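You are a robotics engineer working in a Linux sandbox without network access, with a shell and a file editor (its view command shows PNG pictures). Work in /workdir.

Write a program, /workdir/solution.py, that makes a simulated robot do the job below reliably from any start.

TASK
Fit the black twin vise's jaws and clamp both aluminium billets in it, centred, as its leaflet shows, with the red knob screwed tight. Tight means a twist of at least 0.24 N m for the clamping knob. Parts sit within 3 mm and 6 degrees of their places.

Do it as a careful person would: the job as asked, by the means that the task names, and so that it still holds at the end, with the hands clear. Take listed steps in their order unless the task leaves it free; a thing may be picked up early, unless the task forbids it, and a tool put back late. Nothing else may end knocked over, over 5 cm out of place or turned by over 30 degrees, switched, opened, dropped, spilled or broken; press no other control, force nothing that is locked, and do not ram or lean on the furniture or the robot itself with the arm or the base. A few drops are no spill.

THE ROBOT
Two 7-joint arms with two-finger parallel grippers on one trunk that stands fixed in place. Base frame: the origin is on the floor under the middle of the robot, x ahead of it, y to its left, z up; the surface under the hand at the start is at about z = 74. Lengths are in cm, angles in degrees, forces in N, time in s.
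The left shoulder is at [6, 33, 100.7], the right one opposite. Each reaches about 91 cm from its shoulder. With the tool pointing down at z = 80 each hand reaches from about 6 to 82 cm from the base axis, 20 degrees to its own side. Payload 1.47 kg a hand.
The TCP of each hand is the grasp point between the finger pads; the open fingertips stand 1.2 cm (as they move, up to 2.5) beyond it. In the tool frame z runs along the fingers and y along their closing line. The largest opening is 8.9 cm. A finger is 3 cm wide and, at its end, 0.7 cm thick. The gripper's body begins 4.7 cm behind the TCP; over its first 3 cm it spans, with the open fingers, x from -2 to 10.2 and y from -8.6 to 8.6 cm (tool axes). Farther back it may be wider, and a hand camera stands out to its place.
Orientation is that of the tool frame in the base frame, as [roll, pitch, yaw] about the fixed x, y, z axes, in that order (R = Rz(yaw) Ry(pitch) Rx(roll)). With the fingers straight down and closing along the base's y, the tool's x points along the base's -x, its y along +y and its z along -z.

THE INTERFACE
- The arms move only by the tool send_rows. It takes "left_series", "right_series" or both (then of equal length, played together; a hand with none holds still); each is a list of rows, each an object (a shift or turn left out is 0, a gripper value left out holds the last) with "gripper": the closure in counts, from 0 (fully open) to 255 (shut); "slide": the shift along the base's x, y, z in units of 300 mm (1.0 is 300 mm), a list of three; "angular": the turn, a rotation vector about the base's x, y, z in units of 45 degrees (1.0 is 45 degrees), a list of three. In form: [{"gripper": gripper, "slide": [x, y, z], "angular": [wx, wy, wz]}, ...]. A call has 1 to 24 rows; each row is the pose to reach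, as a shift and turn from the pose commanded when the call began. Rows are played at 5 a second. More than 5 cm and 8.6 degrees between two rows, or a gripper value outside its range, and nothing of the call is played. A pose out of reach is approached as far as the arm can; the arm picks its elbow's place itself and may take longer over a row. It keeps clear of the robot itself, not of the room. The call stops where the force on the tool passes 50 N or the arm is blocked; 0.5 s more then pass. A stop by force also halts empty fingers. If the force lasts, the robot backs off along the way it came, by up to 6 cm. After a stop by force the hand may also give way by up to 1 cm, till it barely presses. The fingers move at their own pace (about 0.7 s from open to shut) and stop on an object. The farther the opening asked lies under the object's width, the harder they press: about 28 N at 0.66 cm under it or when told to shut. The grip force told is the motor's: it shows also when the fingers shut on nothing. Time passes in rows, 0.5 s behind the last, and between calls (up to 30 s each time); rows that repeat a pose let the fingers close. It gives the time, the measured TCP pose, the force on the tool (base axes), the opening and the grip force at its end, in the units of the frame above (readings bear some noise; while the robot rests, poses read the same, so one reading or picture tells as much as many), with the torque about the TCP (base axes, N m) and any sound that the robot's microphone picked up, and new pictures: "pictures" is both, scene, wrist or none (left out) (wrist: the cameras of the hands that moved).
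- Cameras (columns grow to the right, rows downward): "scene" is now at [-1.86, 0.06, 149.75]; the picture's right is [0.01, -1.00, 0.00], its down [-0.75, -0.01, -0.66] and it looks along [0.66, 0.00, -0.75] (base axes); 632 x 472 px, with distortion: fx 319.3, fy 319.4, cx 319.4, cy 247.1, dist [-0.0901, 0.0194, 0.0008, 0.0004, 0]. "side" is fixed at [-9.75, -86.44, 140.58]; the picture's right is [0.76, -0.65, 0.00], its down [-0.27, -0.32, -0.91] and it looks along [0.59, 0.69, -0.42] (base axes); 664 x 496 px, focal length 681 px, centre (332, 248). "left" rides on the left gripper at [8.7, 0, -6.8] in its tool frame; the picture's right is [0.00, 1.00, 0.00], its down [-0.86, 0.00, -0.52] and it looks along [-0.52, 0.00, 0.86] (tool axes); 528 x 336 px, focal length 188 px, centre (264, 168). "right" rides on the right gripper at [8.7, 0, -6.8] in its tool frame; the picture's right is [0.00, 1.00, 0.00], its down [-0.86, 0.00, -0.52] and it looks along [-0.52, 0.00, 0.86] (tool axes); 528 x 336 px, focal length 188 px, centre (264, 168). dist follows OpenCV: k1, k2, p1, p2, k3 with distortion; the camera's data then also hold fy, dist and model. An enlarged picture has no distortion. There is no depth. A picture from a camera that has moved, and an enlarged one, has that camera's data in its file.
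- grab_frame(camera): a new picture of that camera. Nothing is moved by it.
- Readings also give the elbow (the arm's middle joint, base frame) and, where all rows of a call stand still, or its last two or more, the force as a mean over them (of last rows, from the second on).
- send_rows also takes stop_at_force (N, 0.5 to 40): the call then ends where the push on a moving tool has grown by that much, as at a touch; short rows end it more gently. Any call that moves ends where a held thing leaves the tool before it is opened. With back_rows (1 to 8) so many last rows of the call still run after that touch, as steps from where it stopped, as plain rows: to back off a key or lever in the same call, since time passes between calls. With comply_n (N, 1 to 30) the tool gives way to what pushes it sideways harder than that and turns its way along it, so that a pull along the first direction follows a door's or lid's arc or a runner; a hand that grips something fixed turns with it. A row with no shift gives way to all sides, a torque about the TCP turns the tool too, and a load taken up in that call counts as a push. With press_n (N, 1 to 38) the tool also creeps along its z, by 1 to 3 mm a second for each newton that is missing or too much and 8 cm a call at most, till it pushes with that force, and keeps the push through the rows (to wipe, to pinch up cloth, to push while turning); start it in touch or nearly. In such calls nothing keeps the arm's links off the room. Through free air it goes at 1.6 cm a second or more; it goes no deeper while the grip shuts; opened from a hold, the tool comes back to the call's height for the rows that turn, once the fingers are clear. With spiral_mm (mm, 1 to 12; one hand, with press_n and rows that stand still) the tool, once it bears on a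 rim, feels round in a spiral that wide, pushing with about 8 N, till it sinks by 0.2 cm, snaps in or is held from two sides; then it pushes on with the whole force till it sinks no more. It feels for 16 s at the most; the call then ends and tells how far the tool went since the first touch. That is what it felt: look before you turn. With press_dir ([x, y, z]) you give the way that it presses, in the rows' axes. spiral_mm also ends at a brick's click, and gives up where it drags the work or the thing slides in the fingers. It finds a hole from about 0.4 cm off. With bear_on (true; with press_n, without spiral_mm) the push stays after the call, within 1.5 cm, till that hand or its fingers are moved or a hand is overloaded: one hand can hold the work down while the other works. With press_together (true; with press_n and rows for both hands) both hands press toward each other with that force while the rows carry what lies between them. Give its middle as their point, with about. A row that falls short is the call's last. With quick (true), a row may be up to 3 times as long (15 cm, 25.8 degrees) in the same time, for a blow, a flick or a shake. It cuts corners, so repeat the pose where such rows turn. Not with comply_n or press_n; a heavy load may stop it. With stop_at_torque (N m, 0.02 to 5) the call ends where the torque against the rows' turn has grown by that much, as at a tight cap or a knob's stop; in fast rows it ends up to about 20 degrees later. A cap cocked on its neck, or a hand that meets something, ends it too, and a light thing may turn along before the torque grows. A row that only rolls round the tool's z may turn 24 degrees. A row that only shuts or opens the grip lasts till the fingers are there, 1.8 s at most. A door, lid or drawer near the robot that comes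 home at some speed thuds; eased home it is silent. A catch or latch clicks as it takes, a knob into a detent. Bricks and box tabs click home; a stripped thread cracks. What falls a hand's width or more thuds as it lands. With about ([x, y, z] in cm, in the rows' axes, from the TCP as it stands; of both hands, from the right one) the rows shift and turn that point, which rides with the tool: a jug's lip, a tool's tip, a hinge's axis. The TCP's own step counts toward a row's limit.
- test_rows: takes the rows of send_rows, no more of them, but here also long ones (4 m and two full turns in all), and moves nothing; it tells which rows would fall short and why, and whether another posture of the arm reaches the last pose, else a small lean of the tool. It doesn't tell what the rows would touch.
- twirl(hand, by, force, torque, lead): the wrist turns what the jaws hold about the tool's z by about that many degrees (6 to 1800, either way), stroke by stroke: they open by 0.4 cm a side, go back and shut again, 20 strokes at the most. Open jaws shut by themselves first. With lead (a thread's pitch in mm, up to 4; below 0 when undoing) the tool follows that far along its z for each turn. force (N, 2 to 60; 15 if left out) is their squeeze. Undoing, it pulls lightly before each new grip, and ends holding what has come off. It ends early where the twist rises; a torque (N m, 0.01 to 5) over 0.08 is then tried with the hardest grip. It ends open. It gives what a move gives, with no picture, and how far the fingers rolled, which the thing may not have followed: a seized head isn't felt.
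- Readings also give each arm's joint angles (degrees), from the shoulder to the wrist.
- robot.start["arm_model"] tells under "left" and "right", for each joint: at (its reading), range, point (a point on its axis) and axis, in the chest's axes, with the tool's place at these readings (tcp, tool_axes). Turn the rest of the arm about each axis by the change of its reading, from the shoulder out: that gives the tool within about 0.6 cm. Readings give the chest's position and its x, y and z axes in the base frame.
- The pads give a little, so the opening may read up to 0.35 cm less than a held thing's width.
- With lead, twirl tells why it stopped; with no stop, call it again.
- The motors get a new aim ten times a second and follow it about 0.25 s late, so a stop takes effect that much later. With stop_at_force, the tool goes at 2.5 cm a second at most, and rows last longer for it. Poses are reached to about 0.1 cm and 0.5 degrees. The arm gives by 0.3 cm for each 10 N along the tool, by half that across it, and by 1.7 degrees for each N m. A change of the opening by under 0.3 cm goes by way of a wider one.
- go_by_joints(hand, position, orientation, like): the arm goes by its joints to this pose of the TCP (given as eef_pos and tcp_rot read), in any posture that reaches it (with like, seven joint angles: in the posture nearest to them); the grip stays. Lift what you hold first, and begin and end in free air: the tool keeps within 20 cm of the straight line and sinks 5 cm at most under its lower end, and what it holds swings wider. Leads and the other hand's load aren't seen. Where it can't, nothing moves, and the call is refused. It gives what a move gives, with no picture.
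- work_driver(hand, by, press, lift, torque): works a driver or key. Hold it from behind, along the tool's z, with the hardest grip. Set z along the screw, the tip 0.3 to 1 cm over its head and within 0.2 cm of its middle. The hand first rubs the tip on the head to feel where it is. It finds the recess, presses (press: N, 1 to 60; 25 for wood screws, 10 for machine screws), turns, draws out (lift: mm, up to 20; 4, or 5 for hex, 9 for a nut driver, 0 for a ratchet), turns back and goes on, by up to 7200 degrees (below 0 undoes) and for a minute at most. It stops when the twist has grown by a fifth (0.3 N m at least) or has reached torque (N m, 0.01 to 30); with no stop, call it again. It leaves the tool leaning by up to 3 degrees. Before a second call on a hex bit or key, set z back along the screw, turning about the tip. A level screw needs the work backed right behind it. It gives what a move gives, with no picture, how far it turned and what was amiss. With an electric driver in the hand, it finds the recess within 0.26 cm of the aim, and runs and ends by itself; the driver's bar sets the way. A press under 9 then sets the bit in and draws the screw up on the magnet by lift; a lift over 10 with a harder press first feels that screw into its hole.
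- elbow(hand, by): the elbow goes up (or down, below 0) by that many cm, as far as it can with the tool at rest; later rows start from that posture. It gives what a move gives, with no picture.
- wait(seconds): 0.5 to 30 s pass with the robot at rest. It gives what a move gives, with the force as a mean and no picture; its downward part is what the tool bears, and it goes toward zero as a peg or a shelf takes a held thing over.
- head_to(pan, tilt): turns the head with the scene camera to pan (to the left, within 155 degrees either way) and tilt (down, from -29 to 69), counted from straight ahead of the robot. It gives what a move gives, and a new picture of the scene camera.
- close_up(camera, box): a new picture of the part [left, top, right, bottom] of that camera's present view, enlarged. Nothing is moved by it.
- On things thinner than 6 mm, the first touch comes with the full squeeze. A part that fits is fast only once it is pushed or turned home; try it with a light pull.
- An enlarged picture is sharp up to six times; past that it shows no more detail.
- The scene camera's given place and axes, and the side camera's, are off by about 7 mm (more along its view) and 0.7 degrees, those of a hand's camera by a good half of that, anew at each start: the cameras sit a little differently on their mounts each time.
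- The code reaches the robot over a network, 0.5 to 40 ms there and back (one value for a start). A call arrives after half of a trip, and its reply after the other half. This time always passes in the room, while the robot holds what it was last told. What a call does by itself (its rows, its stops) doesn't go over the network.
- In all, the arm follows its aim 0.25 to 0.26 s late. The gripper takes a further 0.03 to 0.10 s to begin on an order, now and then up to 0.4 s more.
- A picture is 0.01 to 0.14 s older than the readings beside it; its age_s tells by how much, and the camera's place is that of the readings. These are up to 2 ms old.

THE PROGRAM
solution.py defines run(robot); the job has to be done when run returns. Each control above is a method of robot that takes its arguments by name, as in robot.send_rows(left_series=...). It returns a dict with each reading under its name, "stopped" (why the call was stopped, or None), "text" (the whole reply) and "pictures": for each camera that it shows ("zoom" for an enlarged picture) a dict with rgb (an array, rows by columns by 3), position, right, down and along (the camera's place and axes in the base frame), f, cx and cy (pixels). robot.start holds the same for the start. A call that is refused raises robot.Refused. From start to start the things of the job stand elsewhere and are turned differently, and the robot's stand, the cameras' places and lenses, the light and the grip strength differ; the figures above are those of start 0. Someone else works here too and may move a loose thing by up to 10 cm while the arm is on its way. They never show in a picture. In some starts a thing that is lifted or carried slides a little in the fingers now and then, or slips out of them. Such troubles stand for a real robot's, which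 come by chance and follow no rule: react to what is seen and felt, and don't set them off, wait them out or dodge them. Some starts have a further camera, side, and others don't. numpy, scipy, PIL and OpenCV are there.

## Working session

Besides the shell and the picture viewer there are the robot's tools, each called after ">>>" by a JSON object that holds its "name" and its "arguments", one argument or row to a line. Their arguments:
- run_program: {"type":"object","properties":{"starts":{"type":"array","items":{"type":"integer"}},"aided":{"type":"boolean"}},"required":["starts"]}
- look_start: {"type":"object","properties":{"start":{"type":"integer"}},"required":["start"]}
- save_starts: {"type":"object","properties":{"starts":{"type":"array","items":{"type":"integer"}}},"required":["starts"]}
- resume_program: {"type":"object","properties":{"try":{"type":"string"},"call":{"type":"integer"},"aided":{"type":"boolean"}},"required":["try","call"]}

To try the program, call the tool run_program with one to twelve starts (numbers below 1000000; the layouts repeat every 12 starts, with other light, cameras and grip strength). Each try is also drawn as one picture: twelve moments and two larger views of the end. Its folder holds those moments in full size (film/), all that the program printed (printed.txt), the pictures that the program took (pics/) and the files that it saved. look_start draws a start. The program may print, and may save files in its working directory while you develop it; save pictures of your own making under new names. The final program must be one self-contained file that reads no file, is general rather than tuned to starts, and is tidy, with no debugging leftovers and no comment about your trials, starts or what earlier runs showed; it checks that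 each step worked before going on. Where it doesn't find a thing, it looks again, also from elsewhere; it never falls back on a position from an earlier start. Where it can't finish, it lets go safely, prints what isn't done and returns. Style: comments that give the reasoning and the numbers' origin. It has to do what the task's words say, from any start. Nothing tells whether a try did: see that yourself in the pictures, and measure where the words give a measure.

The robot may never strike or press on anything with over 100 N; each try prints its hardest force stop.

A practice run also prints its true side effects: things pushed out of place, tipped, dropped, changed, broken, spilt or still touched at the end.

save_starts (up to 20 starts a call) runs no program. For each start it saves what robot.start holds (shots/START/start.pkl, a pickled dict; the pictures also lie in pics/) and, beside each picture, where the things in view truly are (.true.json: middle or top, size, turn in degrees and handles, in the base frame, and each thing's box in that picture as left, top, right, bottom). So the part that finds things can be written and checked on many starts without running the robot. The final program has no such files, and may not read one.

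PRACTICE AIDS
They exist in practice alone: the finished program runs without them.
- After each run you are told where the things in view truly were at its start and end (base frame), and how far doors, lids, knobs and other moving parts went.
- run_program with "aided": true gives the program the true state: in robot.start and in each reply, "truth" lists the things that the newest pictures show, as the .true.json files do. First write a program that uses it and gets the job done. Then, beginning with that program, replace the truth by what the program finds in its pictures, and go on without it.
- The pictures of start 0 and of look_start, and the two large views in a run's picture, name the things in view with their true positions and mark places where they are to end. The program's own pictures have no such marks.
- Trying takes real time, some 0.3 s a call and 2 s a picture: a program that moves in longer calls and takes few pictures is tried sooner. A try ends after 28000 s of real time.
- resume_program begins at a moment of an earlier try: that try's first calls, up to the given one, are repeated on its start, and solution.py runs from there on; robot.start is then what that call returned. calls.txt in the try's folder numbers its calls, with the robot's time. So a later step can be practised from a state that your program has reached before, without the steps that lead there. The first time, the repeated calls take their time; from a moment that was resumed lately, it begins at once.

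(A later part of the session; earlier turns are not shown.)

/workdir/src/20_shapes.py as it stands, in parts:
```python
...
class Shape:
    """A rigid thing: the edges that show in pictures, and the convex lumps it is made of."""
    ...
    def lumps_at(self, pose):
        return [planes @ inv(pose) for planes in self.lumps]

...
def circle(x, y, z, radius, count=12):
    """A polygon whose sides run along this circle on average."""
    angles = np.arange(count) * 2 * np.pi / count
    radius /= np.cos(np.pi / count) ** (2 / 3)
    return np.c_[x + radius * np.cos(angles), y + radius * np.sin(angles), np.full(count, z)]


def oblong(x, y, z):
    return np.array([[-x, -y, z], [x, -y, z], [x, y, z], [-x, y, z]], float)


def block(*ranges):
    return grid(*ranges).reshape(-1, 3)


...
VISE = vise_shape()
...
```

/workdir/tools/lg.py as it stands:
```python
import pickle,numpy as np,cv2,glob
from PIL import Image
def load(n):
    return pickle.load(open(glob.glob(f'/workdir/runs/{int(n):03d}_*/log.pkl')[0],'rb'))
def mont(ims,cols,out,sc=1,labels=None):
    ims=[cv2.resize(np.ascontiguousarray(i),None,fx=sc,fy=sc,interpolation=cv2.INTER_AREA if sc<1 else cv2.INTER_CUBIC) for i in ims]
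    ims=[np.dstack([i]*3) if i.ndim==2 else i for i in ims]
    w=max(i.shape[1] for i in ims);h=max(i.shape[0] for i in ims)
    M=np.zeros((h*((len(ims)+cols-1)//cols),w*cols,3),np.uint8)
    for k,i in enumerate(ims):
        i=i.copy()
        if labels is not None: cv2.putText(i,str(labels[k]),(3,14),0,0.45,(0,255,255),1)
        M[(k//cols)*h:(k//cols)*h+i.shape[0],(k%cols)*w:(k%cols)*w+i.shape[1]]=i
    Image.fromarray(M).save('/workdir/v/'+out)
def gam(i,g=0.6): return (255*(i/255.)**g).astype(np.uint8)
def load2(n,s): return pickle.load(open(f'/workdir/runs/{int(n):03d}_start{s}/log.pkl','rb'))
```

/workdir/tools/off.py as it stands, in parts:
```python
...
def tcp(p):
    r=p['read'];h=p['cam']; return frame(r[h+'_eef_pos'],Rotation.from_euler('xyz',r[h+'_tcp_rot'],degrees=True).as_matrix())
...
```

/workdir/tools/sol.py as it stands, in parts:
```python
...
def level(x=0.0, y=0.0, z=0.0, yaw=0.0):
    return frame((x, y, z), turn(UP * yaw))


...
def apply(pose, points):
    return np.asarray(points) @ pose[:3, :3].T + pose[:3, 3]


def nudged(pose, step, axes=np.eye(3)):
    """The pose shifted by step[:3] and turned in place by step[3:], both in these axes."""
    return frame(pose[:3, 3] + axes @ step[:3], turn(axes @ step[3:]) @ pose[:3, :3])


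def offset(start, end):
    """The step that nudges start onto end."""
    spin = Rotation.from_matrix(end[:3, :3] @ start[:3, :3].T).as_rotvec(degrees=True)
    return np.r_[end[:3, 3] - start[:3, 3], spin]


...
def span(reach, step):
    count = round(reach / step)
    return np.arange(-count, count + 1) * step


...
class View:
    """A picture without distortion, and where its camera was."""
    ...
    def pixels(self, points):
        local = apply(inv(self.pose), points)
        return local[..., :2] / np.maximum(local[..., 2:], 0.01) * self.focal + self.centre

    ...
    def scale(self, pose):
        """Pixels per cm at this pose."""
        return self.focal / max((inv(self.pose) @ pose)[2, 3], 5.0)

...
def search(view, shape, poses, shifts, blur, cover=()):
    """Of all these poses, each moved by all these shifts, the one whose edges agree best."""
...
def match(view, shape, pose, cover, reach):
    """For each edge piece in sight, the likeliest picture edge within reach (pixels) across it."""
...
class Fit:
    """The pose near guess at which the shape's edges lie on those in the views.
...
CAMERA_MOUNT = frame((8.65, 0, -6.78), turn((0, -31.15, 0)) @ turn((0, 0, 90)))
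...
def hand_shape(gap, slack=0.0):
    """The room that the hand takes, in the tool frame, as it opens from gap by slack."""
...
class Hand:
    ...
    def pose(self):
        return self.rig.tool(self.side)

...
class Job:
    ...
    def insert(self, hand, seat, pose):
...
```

```bash
cd /workdir; grep -v -e found -e sighting -e gripped runs/011_start1/trace.txt | cut -c1-1100
```

```text
84 93s vise [ 0.02  0.01 -0.12  0.    0.   -0.06] [0.23 0.63 1.42 1.01 1.41 1.76 1.07 1.74 1.4  2.38 1.15 1.81 0.95]
84 93s plan fixed jaw 1.84 1.84 1 7.00 0.00 [ 62.47 -20.22  73.88] [ 68.01 -11.99  79.88]
88 100s close 0.74 [57, 43] [ 0.01 -0.    0.   -0.06 -0.01  0.08]
92 105s grasp 0.64 [-0.06 -0.   -0.  ] err [-0.05 -0.06 -0.11] tilt 0/0
95 106s held 0.71 [ 0.   -0.01 -0.8 ] 6.99 err [-0.03  0.   -0.15] tilt 0/1
100 113s held 0.68 [-0.02  0.01 -0.84] 6.99 err [ 0.06  0.03 -0.14] tilt 0/1
102 116s down 0 True [ 0.05 -0.01  0.    0.01 -0.04  0.16] [-0.1  0.6 -3.9]
106 119s placed 0.79 [ 0.07 -0.   -0.05  0.12 -1.    0.12] err [ 0.02  0.04 -0.16] tilt 0/1
117 124s plan fixed jaw 2.62 2.62 0 7.00 0.00 [55.73  5.36 73.88] [68.03  6.01 79.88]
121 133s close 0.78 [66, 42] [-0.03 -0.03  0.01  0.18 -0.05  0.03]
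125 138s grasp 0.62 [-0.07  0.   -0.  ] err [-0.01  0.06 -0.11] tilt 0/0
128 139s held 0.69 [ 0.   -0.01 -0.58] 6.96 err [-0.04  0.02 -0.13] tilt 0/1
134 147s held 0.66 [-0.02  0.01 -0.66] 6.96 err [-0.03 -0.05 -0.11] tilt 0/1
136 149s down 0 True [-0.08  0.05  1.43  0.04  0.01  0.26] [ 0.4 -0.7 -2.9]
137 154s STOP send_rows stopped in row 3 (left hand): it sank and bears again, or is held from two sides; the commanded pose is now the measured one
137 154s spiral [ 0.07  0.01  0.   -0.16  0.21 -0.24] [-0.5  0.2 -2. ]
141 156s placed 0.76 [ 0.14  0.03 -0.09 -0.07  1.97 -0.29] err [ 0.05 -0.14 -0.22] tilt 0/2
153 163s plan sliding jaw 3.57 3.57 1 7.00 0.00 [ 74.51 -23.26  73.88] [68.02 -5.12 79.88]
157 170s close 0.70 [36, 27] [-0.06  0.04 -0.01  0.09 -0.    0.11]
161 175s grasp 0.67 [-0.07 -0.   -0.  ] err [-0.05  0.11 -0.12] tilt 0/0
164 176s held 0.71 [ 0.   -0.02 -0.43] 6.97 err [ 0.04  0.09 -0.13] tilt 0/1
169 184s held 0.72 [ 0.01 -0.02 -0.22] 6.97 err [ 0.06 -0.12 -0.17] tilt 0/0
171 186s down 0 True [-0.02  0.02  0.37  0.    0.36 -0.04] [-0.2 -1.  -2.5]
172 195s STOP send_rows stopped in row 3 (right hand): it sank and bears again, or is held from two sides; the commanded pose is now the measured one
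172 195s spiral [ 0.18 -0.05 -0.02  0.3   0.16  0.16] [ 0.6  1.3 -1. ]
174 197s slid [-0.02 -0.02  0.17  0.4  -0.14  0.16] [-0.5 -0.1 -2. ]
178 199s placed 0.60 [-0.1  -0.01  0.02 -0.41  0.95 -0.34] err [ 0.02  0.02 -0.1 ] tilt 0/1
190 206s plan sliding jaw 3.86 3.86 1 7.00 0.00 [55.81 15.31 73.88] [68.02 -0.86 79.88]
195 215s close 0.69 [35, 28] [-0.06 -0.15 -0.   -0.05  0.01  0.21]
199 219s grasp 0.64 [-0.02  0.   -0.  ] err [-0.05 -0.11 -0.12] tilt 0/0
202 220s held 0.66 [ 0.02 -0.02 -0.14] 7.00 err [-0.04 -0.12 -0.13] tilt 0/0
207 228s held 0.73 [ 0.01 -0.01 -0.57] 7.00 err [ 0.04  0.08 -0.19] tilt 0/1
209 230s down 0 True [-0.    0.05 -0.01  0.01 -0.21  0.06] [ 0.4  0.2 -2.4]
211 232s slid [-0.02  0.07  0.05 -0.09 -0.21 -0.04] [-0.1  1.2 -2.3]
215 234s placed 0.81 [-0.24  0.03 -0.03 -0.24  2.75 -0.09] err [-0.01 -0.09 -0.14] tilt 0/3
227 241s plan aluminium billet 2.38 2.38 0 7.00 10.00 [75.38 16.59 73.88] [68.02  2.14 81.28]
232 250s close 0.91 [47] [-0.15 -0.1  -0.01  0.07 -0.09  0.19]
236 255s grasp 0.65 [-0.01  0.   -0.  ] err [-0.04 -0.   -0.07] tilt 0/0
239 256s held 0.85 [ 0.03 -0.06 -0.31] 7.00 err [-0.08 -0.08 -0.04] tilt 0/0
243 261s held 0.84 [ 0.03 -0.06 -0.39] 7.00 err [ 0.03 -0.04 -0.02] tilt 0/1
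245 264s down 0 True [-0.   -0.03  0.    0.02  0.11 -0.11] [-0.3  0.1 -0.6]
247 266s TEXT left hand out of reach, approached as far as the arm can: row 4 (row 4: the arm is stretched; short by 1.1 cm and 0.0 degrees)
249 266s placed 0.93 [-0.03 -0.05  0.    0.2   0.3  -0.09] err [-0.02 -0.07 -0.06] tilt 0/0
262 274s plan aluminium billet 4.68 4.68 1 7.00 20.00 [ 80.15 -11.15  73.89] [68.01 -8.12 81.28]
268 284s close 0.83 [43] [-0.08  0.02 -0.02  0.01 -0.04  0.07]
272 288s grasp 0.73 [-0.03 -0.   -0.01] err [-0.08 -0.04 -0.09] tilt 0/0
275 289s held 0.83 [0.02 0.02 0.55] 7.06 err [-0.   -0.06 -0.14] tilt 0/1
280 297s held 0.74 [ 0.02 -0.02 -0.28] 7.06 err [ 0.01  0.06 -0.1 ] tilt 0/0
282 300s down 0 True [-0.05 -0.06  0.01 -0.    0.1  -0.03] [ 0.2 -0.2 -1.8]
286 302s placed 0.89 [-0.05 -0.05 -0.08 -0.63 -0.03  0.05] err [-0.01  0.04 -0.15] tilt 0/1
298 309s plan brass wedge 7.43 7.43 0 5.00 20.00 [66.5  14.26 73.88] [68.02 -2.99 80.38]
303 317s close 0.72 [41] [-0.06 -0.01 -0.02  0.03 -0.03 -0.2 ]
307 322s grasp 0.70 [0. 0. 0.] err [-0.    0.06 -0.14] tilt 0/0
310 323s held 0.70 [ 0.01 -0.03 -0.18] 4.98 err [-0.    0.08 -0.08] tilt 0/0
313 326s held 0.77 [ 0.01 -0.    0.17] 4.98 err [-0.01  0.15 -0.12] tilt 0/0
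316 333s down 0 False [ 0.09 -0.01 -0.3  -0.04  0.05  0.32] [-0.6  0.2  2.6]
320 336s placed 0.76 [ 0.07  0.02 -0.31  0.18 -0.09 -0.25] err [ 0.    0.08 -0.12] tilt 0/0
332 342s plan clamping knob 11.52 4.10 1 3.50 20.00 [ 81.29 -29.65  73.88] [ 72.   -25.    73.88]
336 350s close 0.54 [21] [-0.16  0.06  0.01  0.02 -0.02  8.  ]
340 355s grasp 0.54 [-0.01 -0.   -0.01] err [-0.03  0.   -0.16] tilt 0/0
343 356s held 0.59 [ 0.05 -0.1  -0.36] 3.49 err [-0.01  0.04 -0.04] tilt 0/0
347 359s held 0.60 [ 0.05 -0.11 -0.46] 3.49 err [-0.05 -0.    0.02] tilt 0/0
362 369s plan clamping knob 4.42 4.42 1 3.50 0.00 [ 72.12 -25.05  73.88] [68.02 -2.99 84.2 ]
366 375s close 0.60 [27] [-0.17  0.05  0.01 -0.02 -0.05 -4.04]
370 380s grasp 0.65 [-0.04 -0.   -0.  ] err [-0.09  0.06 -0.16] tilt 0/0
373 381s held 0.73 [0.01 0.01 0.49] 3.71 err [-0.13  0.05 -0.16] tilt 0/1
377 386s held 0.64 [0.01 0.01 0.35] 3.71 err [-0.02 -0.06 -0.09] tilt 0/0
379 389s down 0 True [ 0.03  0.09 -0.16 -0.06 -0.09 -0.04] [ 0.3 -0.1  0.1]
380 454s twirl ['t: 454.2', 'right_eef_pos: [68.01, -3.0, 88.09]', 'right_tcp_rot: [179.6, -0.4, -140.6]', 'right_wrist_force: [-0.6, -0.2, 0.1]', 'right_mean force: [-0.03, -0.26, -0.15]', 'right_torque: [0.02, 0.04, -0.01]', 'right_finger_gap: 5.62', 'right_gripper_force: 0.1', 'right_joint angles: [36.0, 54.0, -21.3, 52.6, 17.8, 76.4, 159.3]', 'right_elbow: [28.54, -18.93, 113.87]', 'fingers rolled: 1130.0', 'strokes: 7'] [68.01 -3.   88.09]
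381 518s twirl ['t: 517.9', 'right_eef_pos: [67.93, -2.98, 87.88]', 'right_tcp_rot: [179.6, -0.4, -140.7]', 'right_wrist_force: [-0.2, 0.4, -0.4]', 'right_mean force: [0.12, 0.03, -0.2]', 'right_torque: [0.0, -0.01, -0.03]', 'right_finger_gap: 5.52', 'right_gripper_force: 0.1', 'right_joint angles: [35.4, 53.8, -19.9, 53.1, 16.7, 76.0, 159.8]', 'right_elbow: [28.6, -18.88, 113.95]', 'fingers rolled: 900.0', 'strokes: 6'] [67.93 -2.98 87.88]
382 549s STOP twirl the twist at the wrist rose to the torque asked for
382 549s twirl ['t: 549.3', 'right_eef_pos: [68.04, -3.03, 87.78]', 'right_tcp_rot: [-179.9, 0.3, -16.6]', 'right_wrist_force: [0.4, -1.0, -0.3]', 'right_mean force: [-0.18, 0.04, -0.13]', 'right_torque: [0.02, 0.01, -0.02]', 'right_finger_gap: 5.22', 'right_gripper_force: 0.1', 'right_joint angles: [25.5, 52.0, 0.3, 54.2, 0.0, 73.9, 42.3]', 'right_elbow: [29.66, -21.6, 114.76]', 'fingers rolled: 135.0', 'strokes: 3', 'stopped: the twist at the wrist rose to the torque asked for'] [68.04 -3.03 87.78]
386 552s placed 0.24 [ 0.2  -0.05  0.08  0.49 -0.27  0.  ] err [-0.17  0.08  0.93] tilt 0/1
```

```bash
cd /workdir/tools && cat > t16.py <<'EOF'
from off import *
V0=level(68,-3,80,90)
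def model(g):
    s=Shape('v'); s.lumps=VISE.lumps; s.corners=VISE.corners; G=[]
    def L(name,P,piece=.7,P0=None):
        n=len(s.edges)
        for a,b,k in zip(P,np.roll(P,-1,0),piece):
            q=np.linspace(a,b,k+1); s.edges=np.r_[s.edges,np.stack([q[:-1],q[1:]],1)]
        G.extend([name]*(len(s.edges)-n))
    L('bed',oblong(g['bx'],g['by'],0),[22,8,22,8])
    half=np.array([(g['fa'],-g['fy']),(g['fx'],-g['fb']),(g['fx'],g['fb']),(g['fa'],g['fy'])])
    L('fl',np.insert(np.r_[half,-half],2,g['fz'],axis=1),[1,2,1,7]*2)
    L('ro',oblong(g['ox'],g['oy'],g['oz']),[8]*4); L('ri',oblong(g['ix'],g['iy'],g['iz']),[7]*4)
    for x in(-9.1,9.1):
        for y in(-1,1): L('pin',circle(x,y*g['py'],g['pz'],g['pr']),[1]*12)
    L('stud',circle(0,0,g['sz'],g['sr']),[1]*12); L('w',circle(0,0,g['wz'],g['wr']),[1]*12)
    return s,np.array(G)
g=dict(bx=11,by=4.2,fa=10.4,fb=2.95,fx=12.69,fy=5.55,fz=-4.4,ox=3.96,oy=4.2,oz=.45,ix=3.46,iy=3.56,iz=.45,py=2,pz=1.36,pr=.4,sz=4.3,sr=.4,wz=.29,wr=.7)
D=[]
for s in range(0,12):
    L=load2(7,s); P=[p for p in L if p['tag']=='cal']
    for i in range(0,24,3):
        vs=[View(p['rgb'],p['f'],(p['cx'],p['cy']),tcp(p)@CAMERA_MOUNT) for p in P[i:i+3]]
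        cov=hand_shape(8.9).lumps_at(tcp(P[i]))[:3]
        T=search(vs[0],VISE,[V0@level(z=z) for z in span(1,.5)],block(span(1.5,.15),span(1.5,.15),[0]),.1)
        D.append([vs,cov,Fit(vs,VISE,T,(1,1,1,1,1,2),.4,cov).pose])
for it in range(3):
    S,G=model(g); mid=S.edges.mean(1); tree=cKDTree(mid)
    dm=np.array([(model({**g,k:g[k]+1e-3})[0].edges.mean(1)-mid) for k in g])
    A=np.eye(len(g))*1e2; b=np.zeros(len(g)); st={}
    for d in D:
        vs,cov,T=d; T=d[2]=Fit(vs,S,T,(1,1,1,3,3,3),.12,cov).pose
        Js=[];es=[];ws=[]
        for v in vs:
            r=max(.1*v.scale(T),2.5); P,aim,n,w=match(v,S,T,cov,r); I=tree.query(P)[1]
            f=lambda T,P:((v.pixels(apply(T,P))-aim)*n).sum(1)
            e=f(T,P); J=[(f(T,P+q[I])-e)/1e-3 for q in dm]+[(f(nudged(T,q*1e-3),P)-e)/1e-3 for q in np.eye(6)]
            Js.append(np.array(J).T); es.append(e); ws.append(w/(1+(e/r*2)**2)**2)
            if v is not vs[0]:
                for k in set(G[I]): st.setdefault(k,[]).extend(e[G[I]==k]/v.scale(T))
        J=np.vstack(Js);e=np.concatenate(es);w=np.concatenate(ws); H=J.T@(J*w[:,None]); h=J.T@(w*e); n=len(g)
        K=H[:n,n:]@inv(H[n:,n:]); A+=H[:n,:n]-K@H[n:,:n]; b+=h[:n]-K@h[n:]
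    x=-np.linalg.solve(A,b); g={k:g[k]+1.3*a for k,a in zip(g,x)}
    print({k:round(float(a),3) for k,a in g.items()})
print({str(k):round(float(np.median(np.abs(a))),3) for k,a in st.items()})
R=[]
for j in range(0,len(D),4):
    def res(x): return np.array([offset(V0,vs[0].pose@inv(CAMERA_MOUNT)@nudged(CAMERA_MOUNT,x)@inv(vs[0].pose)@T) for vs,c,T in D[j:j+4]])
    R.append(res(least_squares(lambda x:(res(x)/[.03,.03,.03,.15,.15,.1]).ravel(),np.zeros(6)).x))
R=np.reshape(R,(-1,8,6)); np.set_printoptions(precision=3); print(R.mean(0)); print(R.std(0).mean(0))
EOF
python3 t16.py
```

```text
{'bx': 10.982, 'by': 4.185, 'fa': 10.372, 'fb': 2.925, 'fx': 12.677, 'fy': 5.536, 'fz': -4.3, 'ox': 3.952, 'oy': 4.197, 'oz': 0.459, 'ix': 3.474, 'iy': 3.581, 'iz': 0.431, 'py': 2.004, 'pz': 1.367, 'pr': 0.398, 'sz': 4.266, 'sr': 0.398, 'wz': 0.304, 'wr': 0.719}
{'bx': 10.969, 'by': 4.173, 'fa': 10.359, 'fb': 2.914, 'fx': 12.659, 'fy': 5.526, 'fz': -4.26, 'ox': 3.949, 'oy': 4.195, 'oz': 0.437, 'ix': 3.476, 'iy': 3.587, 'iz': 0.399, 'py': 2.005, 'pz': 1.343, 'pr': 0.399, 'sz': 4.23, 'sr': 0.398, 'wz': 0.279, 'wr': 0.717}
{'bx': 10.961, 'by': 4.163, 'fa': 10.362, 'fb': 2.916, 'fx': 12.649, 'fy': 5.524, 'fz': -4.261, 'ox': 3.949, 'oy': 4.196, 'oz': 0.422, 'ix': 3.478, 'iy': 3.589, 'iz': 0.379, 'py': 2.005, 'pz': 1.328, 'pr': 0.399, 'sz': 4.194, 'sr': 0.396, 'wz': 0.264, 'wr': 0.718}
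{'ri': 0.007, 'fl': 0.016, 'pin': 0.014, 'w': 0.009, 'ro': 0.014, 'stud': 0.023, 'bed': 0.009}
[[-0.004  0.01  -0.019 -0.196  0.107 -0.048]
 [ 0.002  0.02   0.018 -0.084  0.156  0.007]
 [-0.027  0.013 -0.003 -0.064 -0.138 -0.012]
 [-0.009  0.008 -0.01   0.077  0.174  0.003]
 [-0.009 -0.007  0.011  0.045  0.152  0.064]
 [ 0.033 -0.    -0.046 -0.266  0.092 -0.078]
 [-0.037  0.015  0.014  0.076 -0.231 -0.003]
 [-0.003 -0.016  0.009  0.073  0.15   0.044]]
[0.019 0.023 0.033 0.095 0.093 0.055]
```

```bash
cd /workdir && wc -l src/*.py && cat build.py && cat src/10_geometry.py src/20_shapes.py
```

```text
   79 src/10_geometry.py
  136 src/20_shapes.py
  144 src/30_vision.py
  104 src/40_finding.py
   40 src/45_calibration.py
   85 src/50_relief.py
  128 src/60_grasps.py
  176 src/70_robot.py
   39 src/75_dev.py
  321 src/80_job.py
 1252 total
#!/usr/bin/env python3
"""build.py [final]: concatenates src/*.py. Lines ending in '# DEV' and src/*_dev.py are left out of the final."""
import glob,sys,re
final='final' in sys.argv
parts=[]
for f in sorted(glob.glob('/workdir/src/*.py')):
    if final and f.endswith('_dev.py'): continue
    t=open(f).read()
    if final: t=''.join(l for l in t.splitlines(True) if not l.rstrip().endswith('# DEV'))
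    parts.append(t.strip('\n'))
s='\n\n\n'.join(parts)+'\n'
s=s.replace('"""\n\n\nfrom itertools','"""\n\nfrom itertools')
open('/workdir/tools/sol.py','w').write(s)
if 'lib' not in sys.argv: open('/workdir/solution.py','w').write(s)
compile(s,'solution.py','exec'); print(len(s.splitlines()),'lines')
from itertools import product

import cv2
import numpy as np
from numpy.linalg import inv, norm
from scipy import ndimage
from scipy.optimize import least_squares
from scipy.spatial import ConvexHull, cKDTree
from scipy.spatial.transform import Rotation


class Setback(Exception):
    """A step did not work; it may after another look."""


class GiveUp(Exception):
    """The job cannot go on."""


# ---------------------------------------------------------------------------
# Poses: 4 x 4 matrices, in cm; angles in degrees
# ---------------------------------------------------------------------------

UP = np.array([0.0, 0.0, 1.0])


def turn(vector):
    return cv2.Rodrigues(np.radians(np.asarray(vector, float)))[0]


def frame(place=(0, 0, 0), axes=np.eye(3)):
    pose = np.eye(4)
    pose[:3, :3], pose[:3, 3] = axes, place
    return pose


def level(x=0.0, y=0.0, z=0.0, yaw=0.0):
    return frame((x, y, z), turn(UP * yaw))


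def raised(pose, height):
    return level(z=height) @ pose


def apply(pose, points):
    return np.asarray(points) @ pose[:3, :3].T + pose[:3, 3]


def nudged(pose, step, axes=np.eye(3)):
    """The pose shifted by step[:3] and turned in place by step[3:], both in these axes."""
    return frame(pose[:3, 3] + axes @ step[:3], turn(axes @ step[3:]) @ pose[:3, :3])


def offset(start, end):
    """The step that nudges start onto end."""
    spin = Rotation.from_matrix(end[:3, :3] @ start[:3, :3].T).as_rotvec(degrees=True)
    return np.r_[end[:3, 3] - start[:3, 3], spin]


def bearing(vector):
    return np.degrees(np.arctan2(vector[1], vector[0]))


def slant(vector):
    """The angle of a unit vector from straight up."""
    return np.degrees(np.arccos(np.clip(vector[2], -1, 1)))


def wrap(angle):
    return (angle + 180) % 360 - 180


def span(reach, step):
    count = round(reach / step)
    return np.arange(-count, count + 1) * step


def grid(*ticks):
    return np.stack(np.meshgrid(*ticks, indexing="ij"), -1).astype(float)
# ---------------------------------------------------------------------------
# The kit. All sizes were measured in close-ups from the hand cameras.
# ---------------------------------------------------------------------------

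class Shape:
    """A rigid thing: the edges that show in pictures, and the convex lumps it is made of."""

    def __init__(self, name):
        self.name = name
        self.edges = np.zeros((0, 2, 3))  # short pieces, each matched on its own
        self.hulls, self.lumps = [], []   # a lump is kept as its bounding planes
        self.corners = np.zeros((0, 3))

    def line(self, start, end, piece=0.7):
        points = np.linspace(start, end, max(round(norm(np.subtract(end, start)) / piece), 1) + 1)
        self.edges = np.r_[self.edges, np.stack([points[:-1], points[1:]], 1)]

    def loop(self, points, piece=0.7):
        for start, end in zip(points, np.roll(points, -1, 0)):
            self.line(start, end, piece)

    def lump(self, *rings):
        self.hulls.append(ConvexHull(np.concatenate(rings)))
        self.lumps.append(np.unique(self.hulls[-1].equations.round(6), axis=0))
        self.corners = np.r_[self.corners, self.hulls[-1].points]

    def lumps_at(self, pose):
        return [planes @ inv(pose) for planes in self.lumps]

    def skin(self, spacing):
        """Points all over the surface."""
        points = [self.corners]
        for hull in self.hulls:
            for a, b, c in hull.points[hull.simplices]:
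                ticks = np.linspace(0, 1, int(2 * max(norm(b - a), norm(c - a)) / spacing) + 2)
                shares = grid(ticks, ticks).reshape(-1, 2)
                points.append(a + shares[shares.sum(1) < 1.0001] @ [b - a, c - a])
        points = np.concatenate(points)
        return points[np.unique((points / spacing).round(), axis=0, return_index=True)[1]]


def circle(x, y, z, radius, count=12):
    """A polygon whose sides run along this circle on average."""
    angles = np.arange(count) * 2 * np.pi / count
    radius /= np.cos(np.pi / count) ** (2 / 3)
    return np.c_[x + radius * np.cos(angles), y + radius * np.sin(angles), np.full(count, z)]


def oblong(x, y, z):
    return np.array([[-x, -y, z], [x, -y, z], [x, y, z], [-x, y, z]], float)


def block(*ranges):
    return grid(*ranges).reshape(-1, 3)


def bar(name, length, outline, pieces, holes=()):
    """A part with one (x, z) outline all along y; its origin is under the middle of its top."""
    shape = Shape(name)
    near, far = (np.insert(np.array(outline, float), 1, y, axis=1) for y in (-length / 2, length / 2))
    shape.loop(near)
    shape.loop(far)
    for start, end in zip(near, far):
        shape.line(start, end)
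    for piece in pieces:
        shape.lump(near[piece], far[piece])
    for x, y, radius in holes:
        shape.loop(circle(x, y, near[:, 2].max(), radius, 10))
    return shape


def knob_shape():
    shape = Shape("clamping knob")
    for z, radius, count in ((3.7, 0.43, 10), (3.62, 1.77, 20), (2.15, 1.8, 20), (0.3, 1.25, 12)):
        shape.loop(circle(0, 0, z, radius, count))
    for low, high, radius in ((2.15, 3.7, 1.75), (0.3, 2.2, 0.8), (0, 0.3, 1.24)):
        shape.lump(circle(0, 0, low, radius, 20), circle(0, 0, high, radius, 20))
    return shape


def vise_shape():
    """The origin is the middle of the bed, x runs along it."""
    shape = Shape("vise")
    shape.loop(oblong(11, 4.2, 0), 1.0)
    shape.lump(oblong(11, 4.2, 0), oblong(11, 4.2, -4.4))
    half = np.array([(10.4, -5.55), (12.69, -2.95), (12.69, 2.95), (10.4, 5.55)])
    flange = np.insert(np.r_[half, -half], 2, -4.4, axis=1)
    shape.loop(flange, 3.0)
    shape.lump(flange, flange * [1, 1, 0] - UP * BED_HEIGHT)
    # The rim of the pocket that takes the sliding jaws.
    shape.loop(oblong(3.96, 4.2, 0.45), 1.0)
    shape.loop(oblong(3.46, 3.56, 0.45), 1.0)
    for side in (-1, 1):
        shape.lump(block((-3.96, 3.96), (3.56 * side, 4.2 * side), (0, 0.45)))
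        shape.lump(block((3.46 * side, 3.96 * side), (-4.2, 4.2), (0, 0.45)))
    # Dowel pins, stud and the collar at the stud's foot.
    for x, y, top in [(x, y, PIN_TOP) for x in (-9.1, 9.1) for y in (-2, 2)] + [(0, 0, STUD_TOP)]:
        shape.loop(circle(x, y, top - 0.12, 0.4))
        shape.lump(circle(x, y, 0, 0.39), circle(x, y, top - 0.12, 0.39), circle(x, y, top, 0.27))
    shape.loop(circle(0, 0, 0.29, 0.7))
    return shape


BED_HEIGHT, PIN_TOP, STUD_TOP = 6.0, 1.48, 4.42
VISE = vise_shape()
# The jaws have their ledges toward +x.
STEPPED = [[0, 1, 2, 3], [0, 3, 4, 5]]
FIXED = bar("fixed jaw", 7, [(-1.5, 0), (2.05, 0), (2.05, 1.4), (1.5, 1.4), (1.5, 2.2), (-1.5, 2.2)],
            STEPPED, holes=[(-0.1, -2, 0.43), (-0.1, 2, 0.43)])
SLIDING = bar("sliding jaw", 7, [(-1.3, 0), (1.2, 0), (1.2, 1.4), (0.74, 1.4), (0.74, 2.2), (-0.74, 2.2)],
              STEPPED)
BILLET = bar("aluminium billet", 7, [(-2.25, 0), (2.25, 0), (2.25, 3.5), (-2.25, 3.5)], [[0, 1, 2, 3]])
WEDGE = bar("brass wedge", 5, [(-0.9, 0), (0.9, 0), (1.4, 2.05), (1.4, 3.2), (-1.4, 3.2), (-1.4, 2.05)],
            [[0, 1, 2, 3, 4, 5]], holes=[(0, 0, 0.47)])
KNOB = knob_shape()
SAME_AFTER = {FIXED: 360, SLIDING: 360, BILLET: 180, WEDGE: 180, KNOB: 15}  # degrees about z


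class Seat:
    """A part's place in the vise, and how far above it the part meets its first guide."""

    def __init__(self, shape, pose, entry):
        self.shape, self.pose, self.entry = shape, pose, entry


def both_ends(shape, pose, entry):
    return [Seat(shape, level(yaw=yaw) @ pose, entry) for yaw in (0, 180)]


# The leaflet's steps. The sliding jaws go in near the stud, which leaves the billets the most room;
# the wedge then drives them outward.
STEPS = [both_ends(FIXED, level(x=-9.0), PIN_TOP),
         both_ends(SLIDING, level(x=2.13), 0.45),
         both_ends(BILLET, level(x=5.13, z=1.4), 0.8),
         [Seat(WEDGE, level(z=0.5), 4.4)],
         [Seat(KNOB, level(z=STUD_TOP - 0.1), 0.1)]]
```

```bash
cd /workdir && cat src/30_vision.py src/40_finding.py
```

```text
# ---------------------------------------------------------------------------
# Measuring: a shape's edges are laid onto the edges in pictures
# ---------------------------------------------------------------------------

class View:
    """A picture without distortion, and where its camera was."""

    def __init__(self, rgb, focal, centre, pose):
        self.rgb, self.focal, self.pose = rgb, focal, pose
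        self.centre = np.array(centre) - 0.5  # counted from the first pixel's middle
        self.size = np.array(rgb.shape[1::-1])
        self.smooth = cv2.blur(rgb, (3, 3))
        # Square roots give the black parts' edges about the weight of the bright ones'.
        self.tones = cv2.GaussianBlur(np.sqrt((rgb + np.float32(10)) * 400), (0, 0), 0.8)

    def pixels(self, points):
        local = apply(inv(self.pose), points)
        return local[..., :2] / np.maximum(local[..., 2:], 0.01) * self.focal + self.centre

    def shows(self, pixels):
        return ((pixels > 3) & (pixels < self.size - 4)).all(-1)

    def scale(self, pose):
        """Pixels per cm at this pose."""
        return self.focal / max((inv(self.pose) @ pose)[2, 3], 5.0)

    def box(self, points, margin):
        """The corners of the part of the picture that holds the points, at least 40 pixels across."""
        pixels = self.pixels(points)
        low = np.clip(pixels.min(0) - margin, 0, self.size - 40).astype(int)
        return low, np.clip(pixels.max(0) + margin, low + 40, self.size).astype(int)

    def cut(self, points, margin):
        low, high = self.box(points, margin)
        return View(self.rgb[low[1]:high[1], low[0]:high[0]], self.focal, self.centre + 0.5 - low, self.pose)


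def sample(image, pixels):
    table = pixels.reshape(len(pixels), -1, 2).astype(np.float32)
    values = cv2.remap(image, table, None, cv2.INTER_LINEAR, borderMode=cv2.BORDER_REPLICATE)
    return values.reshape(pixels.shape[:-1] + image.shape[2:])


def hidden(points, eye, lumps):
    """Which of the points have one of the lumps between them and the eye."""
    covered = np.zeros(len(points), bool)
    for planes in lumps:
        height = points @ planes[:, :3].T + planes[:, 3] + 0.03  # a lump's own edges stay outside it
        climb = (eye - points) @ planes[:, :3].T
        climb[np.abs(climb) < 1e-9] = 1e-9
        cut = -height / climb
        enter = np.where(climb < 0, cut, 0).max(1, initial=0)
        leave = np.where(climb > 0, cut, 1).min(1, initial=1)
        covered |= enter < leave
    return covered


def edges_in_sight(view, shape, pose, cover):
    """The edge pieces that the view shows: their middles (shape's frame), runs and normals (pixels)."""
    edges = apply(pose, shape.edges)
    ends = view.pixels(edges)
    runs = ends[:, 1] - ends[:, 0]
    seen = view.shows(ends.mean(1)) & (norm(runs, axis=1) > 1)
    seen &= ~hidden(edges.mean(1), view.pose[:3, 3], shape.lumps_at(pose) + list(cover))
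    runs = runs[seen]
    return shape.edges[seen].mean(1), runs, runs[:, ::-1] * [1, -1] / norm(runs, axis=1, keepdims=True)


def search(view, shape, poses, shifts, blur, cover=()):
    """Of all these poses, each moved by all these shifts, the one whose edges agree best."""
    scale = view.scale(poses[0])
    view = view.cut(np.concatenate([apply(pose, shape.corners) for pose in poses]),
                    10 + 1.5 * scale * np.abs(shifts).max())
    tones = cv2.GaussianBlur(view.tones, (0, 0), max(blur * scale, 0.5))
    gain = max(blur * scale, 1.0) / 8
    across, down = (cv2.Sobel(tones, cv2.CV_32F, *way, scale=gain) for way in ((1, 0), (0, 1)))
    # The gradient's doubled angle ignores which side is the brighter; its length levels off.
    xx, yy, xy = (across ** 2).sum(2), (down ** 2).sum(2), (across * down).sum(2)
    field = np.dstack([xx - yy, 2 * xy]) / (xx + yy + 25)[..., None]
    best = (-np.inf, poses[0])
    for pose in poses:
        points, _, normals = edges_in_sight(view, shape, pose, cover)
        if len(points):
            wanted = np.c_[normals[:, 0] ** 2 - normals[:, 1] ** 2, 2 * normals.prod(1)]
            found = sample(field, view.pixels(apply(pose, points) + shifts[:, None]))
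            scores = np.maximum((found * wanted).sum(2), 0).sum(1)
            if scores.max() > best[0]:
                best = (scores.max(), frame(shifts[scores.argmax()]) @ pose)
    return best[1]


def match(view, shape, pose, cover, reach):
    """For each edge piece in sight, the likeliest picture edge within reach (pixels) across it."""
    points, runs, normals = edges_in_sight(view, shape, pose, cover)
    middles = view.pixels(apply(pose, points))
    if not len(points):
        return points, middles, normals, np.zeros(0)
    steps = span(reach + 1, 0.5)
    taps = (middles[:, None, None] + normals[:, None, None] * steps[:, None, None]
            + runs[:, None, None] * np.linspace(-0.4, 0.4, 7)[:, None])
    profile = sample(view.tones, taps).mean(2)
    slope = norm(profile[:, 2:] - profile[:, :-2], axis=2)
    before, at, after, steps = slope[:, :-2], slope[:, 1:-1], slope[:, 2:], steps[2:-2]
    merit = ((at > before) & (at >= after)) * np.sqrt(at) * np.exp(-0.85 * (steps / reach) ** 2)
    pick = np.arange(len(points)), merit.argmax(1)
    before, at, after = before[pick], at[pick], after[pick]
    shift = steps[pick[1]] + 0.25 * np.clip((before - after) / (before - 2 * at + after - 1e-6), -1, 1)
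    strength = (merit[pick] > 0) * at ** 2 / (at ** 2 + 4 ** 2)  # grain gives slopes of 1 to 2
    return points, middles + normals * shift[:, None], normals, strength


class Fit:
    """The pose near guess at which the shape's edges lie on those in the views.

    play is how far the guess may be off (three shifts and three turns, in these axes), reach how far
    edges are sought at first (cm), cover the lumps of other things that may hide it. Afterwards share
    tells what part of the edges in sight was found, and support how many pieces that is.
    """

    def __init__(self, views, shape, guess, play, reach, cover=(), axes=np.eye(3)):
        step, prior = np.zeros(6), np.diag(np.array(play, float) ** -2)
        for shrink in (1, 0.7, 0.5, 0.35, 0.25, 0.1, 0):
            reaches = [max(max(reach * shrink, 0.07) * view.scale(guess), 2.5) for view in views]
            matches = [match(view, shape, nudged(guess, step, axes), cover, within)
                       for view, within in zip(views, reaches)]

            def misses(trial):
                pose = nudged(guess, trial, axes)
                return np.concatenate([((view.pixels(apply(pose, points)) - aims) * normals).sum(1)
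                                       for view, (points, aims, normals, _) in zip(views, matches)])

            strength = np.concatenate([found[3] for found in matches])
            width = np.repeat(reaches, [len(found[3]) for found in matches]) / 2
            miss = misses(step)
            slopes = np.array([misses(step + 1e-3 * way) - miss for way in np.eye(6)]).T / 1e-3
            change = np.zeros(6)
            for _ in range(6):  # reweighted, so that wrong matches drop out
                weight = strength / (1 + ((miss + slopes @ change) / width) ** 2) ** 2
                firmness = slopes.T @ (slopes * (weight / width ** 2)[:, None]) + prior
                change = -np.linalg.solve(firmness, slopes.T @ (weight / width ** 2 * miss) + prior @ step)
            step = step + change
        self.shape, self.pose, self.spread = shape, nudged(guess, step, axes), inv(firmness)
        self.support = (strength / (1 + ((miss + slopes @ change) / width) ** 4)).sum()
        self.share = self.support / max(len(strength), 15)
# ---------------------------------------------------------------------------
# Finding things in the head's view
# ---------------------------------------------------------------------------

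TABLE_Z = 74.0                 # as the task gives it, until the vise has been measured
WORK_X, WORK_Y = (40, 100), (-52, 52)  # the part of the table that the hands reach

# What a part's upper faces look like beside the vise's bed, which takes out the light and the camera's
# cast: logarithms of brightness, of green over red and of blue over red.
LOOKS = {FIXED: (0.25, -0.08, -0.19), SLIDING: (0.9, -0.02, -0.09), BILLET: (1.25, -0.02, -0.12),
         WEDGE: (0.7, -0.24, -1.07), KNOB: (0.35, -1.09, -1.28)}

ON_TABLE = (1, 1, 0.03, 0.2, 0.2, 15)  # how a standing part's pose may differ from a guess


def work_area(z, step):
    return grid(np.arange(*WORK_X, step), np.arange(*WORK_Y, step), [z])[:, :, 0]


def log_colours(rgb):
    logs = np.log(rgb + np.float32(4))
    return np.stack([logs.mean(-1), logs[..., 1] - logs[..., 0], logs[..., 2] - logs[..., 0]], -1)


def colours(view, points):
    return log_colours(sample(view.smooth, view.pixels(points)))


def bed_colour(view, vise):
    return np.median(colours(view, apply(vise, block(span(10, 0.5), span(3.5, 0.5), [0]))), 0)


def likeness(shades, shape, shine=0.3):
    """0 to 1. Brightness has the widest margin: metal changes with the angle that it is seen at."""
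    margin = np.array([shine, 0.08, 0.12]) + 0.12 * np.abs(LOOKS[shape]) * [0, 1, 1]
    return np.exp(-0.5 * (((shades - LOOKS[shape]) / margin) ** 2).sum(-1))


def patches(image, cells, size, count):
    """Level poses at which a patch of this size stands out in the image laid over the cells."""
    step = cells[1, 0, 0] - cells[0, 0, 0]
    around = grid(*[span(max(size) / 2 + 2.5, step)] * 2, [0])[:, :, 0]
    yaws, answers = np.arange(0, 180, 10), []
    for yaw in yaws:
        beyond = (np.abs((around @ turn(UP * yaw))[..., :2]) - np.array(size) / 2).max(-1)
        inner, rim = beyond < 0, (beyond > 0) & (beyond < 1.2)
        answers.append(cv2.filter2D(image.astype(np.float32), -1, inner / inner.sum() - 0.8 * rim / rim.sum()))
    best, way = np.max(answers, 0), np.argmax(answers, 0)
    peaks = np.argwhere((best == ndimage.maximum_filter(best, round(3 / step))) & (best > 0.15))
    peaks = sorted(map(tuple, peaks), key=lambda cell: -best[cell])
    return [level(*cells[cell], yaws[way[cell]]) for cell in peaks[:count]]


def find_vise(view):
    """The vise is the large thing that is much darker than the table; None if no such thing fits."""
    cells = work_area(TABLE_Z + BED_HEIGHT, 0.5)
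    light, seen = colours(view, cells)[..., 0], view.shows(view.pixels(cells))
    fits = []
    for guess in patches(seen & (light < np.median(light[seen]) - 0.5), cells, (23, 13), 3):
        pose = search(view, VISE, [guess @ level(yaw=yaw) for yaw in span(15, 3)],
                      block(span(6, 0.25), span(6, 0.25), [0]), 0.12)
        fits.append(Fit([view], VISE, pose, (2, 2, 1, 0.7, 0.7, 5), 0.4))
    return max((fit for fit in fits if fit.share > 0.6), key=lambda fit: fit.support, default=None)


def top_of(shape):
    """The half sizes of a part's top, and its height."""
    height = shape.corners[:, 2].max()
    return shape.corners[shape.corners[:, 2] > height - 0.01].max(0)


def stand_fit(view, shape, guess, doubt, bed, cover):
    """Fits a part that stands within doubt (cm) of the guess, a jaw either way round."""
    fits = []
    for flip in (0, 180) if shape in (FIXED, SLIDING) else (0,):
        poses = [guess @ level(yaw=flip + yaw) for yaw in span(12, 4)]
        pose = search(view, shape, poses, block(span(doubt, 0.1), span(doubt, 0.1), [0]), 0.06, cover)
        fits.append(Fit([view], shape, pose, ON_TABLE, 0.2, cover))

    def evidence(fit):
        # A far ledge and a near foot can line up alike; both jaws' ledges are of the sliding jaw's steel.
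        ledge = apply(fit.pose, block([shape.corners[:, 0].max() - 0.15], span(3, 0.3), [1.4]))
        return fit.support * (1 + 0.3 * likeness(colours(view, ledge) - bed, SLIDING, 1.0).mean())

    best = max(fits, key=evidence)
    best.others = [round(evidence(fit)) for fit in fits]  # DEV
    return best


def find_parts(view, shape, bed, table, cover):
    """What may be such a part standing on the table, each with its merit from 0 to 1."""
    x, y, height = top_of(shape)
    cells = work_area(table + height, 0.25)
    alike = likeness(colours(view, cells) - bed, shape) * view.shows(view.pixels(cells))
    top = block(span(0.6, 0.2) * x, span(0.8, 0.1) * y, [height])
    found = []
    for guess in patches(alike, cells, (2 * x, 2 * y), 8):
        fit = stand_fit(view, shape, raised(guess, -height), 1.0, bed, cover)
        spots = apply(fit.pose, top)
        spots = spots[~hidden(spots, view.pose[:3, 3], cover)]
        if len(spots) > len(top) / 4:
            fit.merit = fit.share * likeness(colours(view, spots) - bed, shape).mean()
            found.append(fit)
    return found
```

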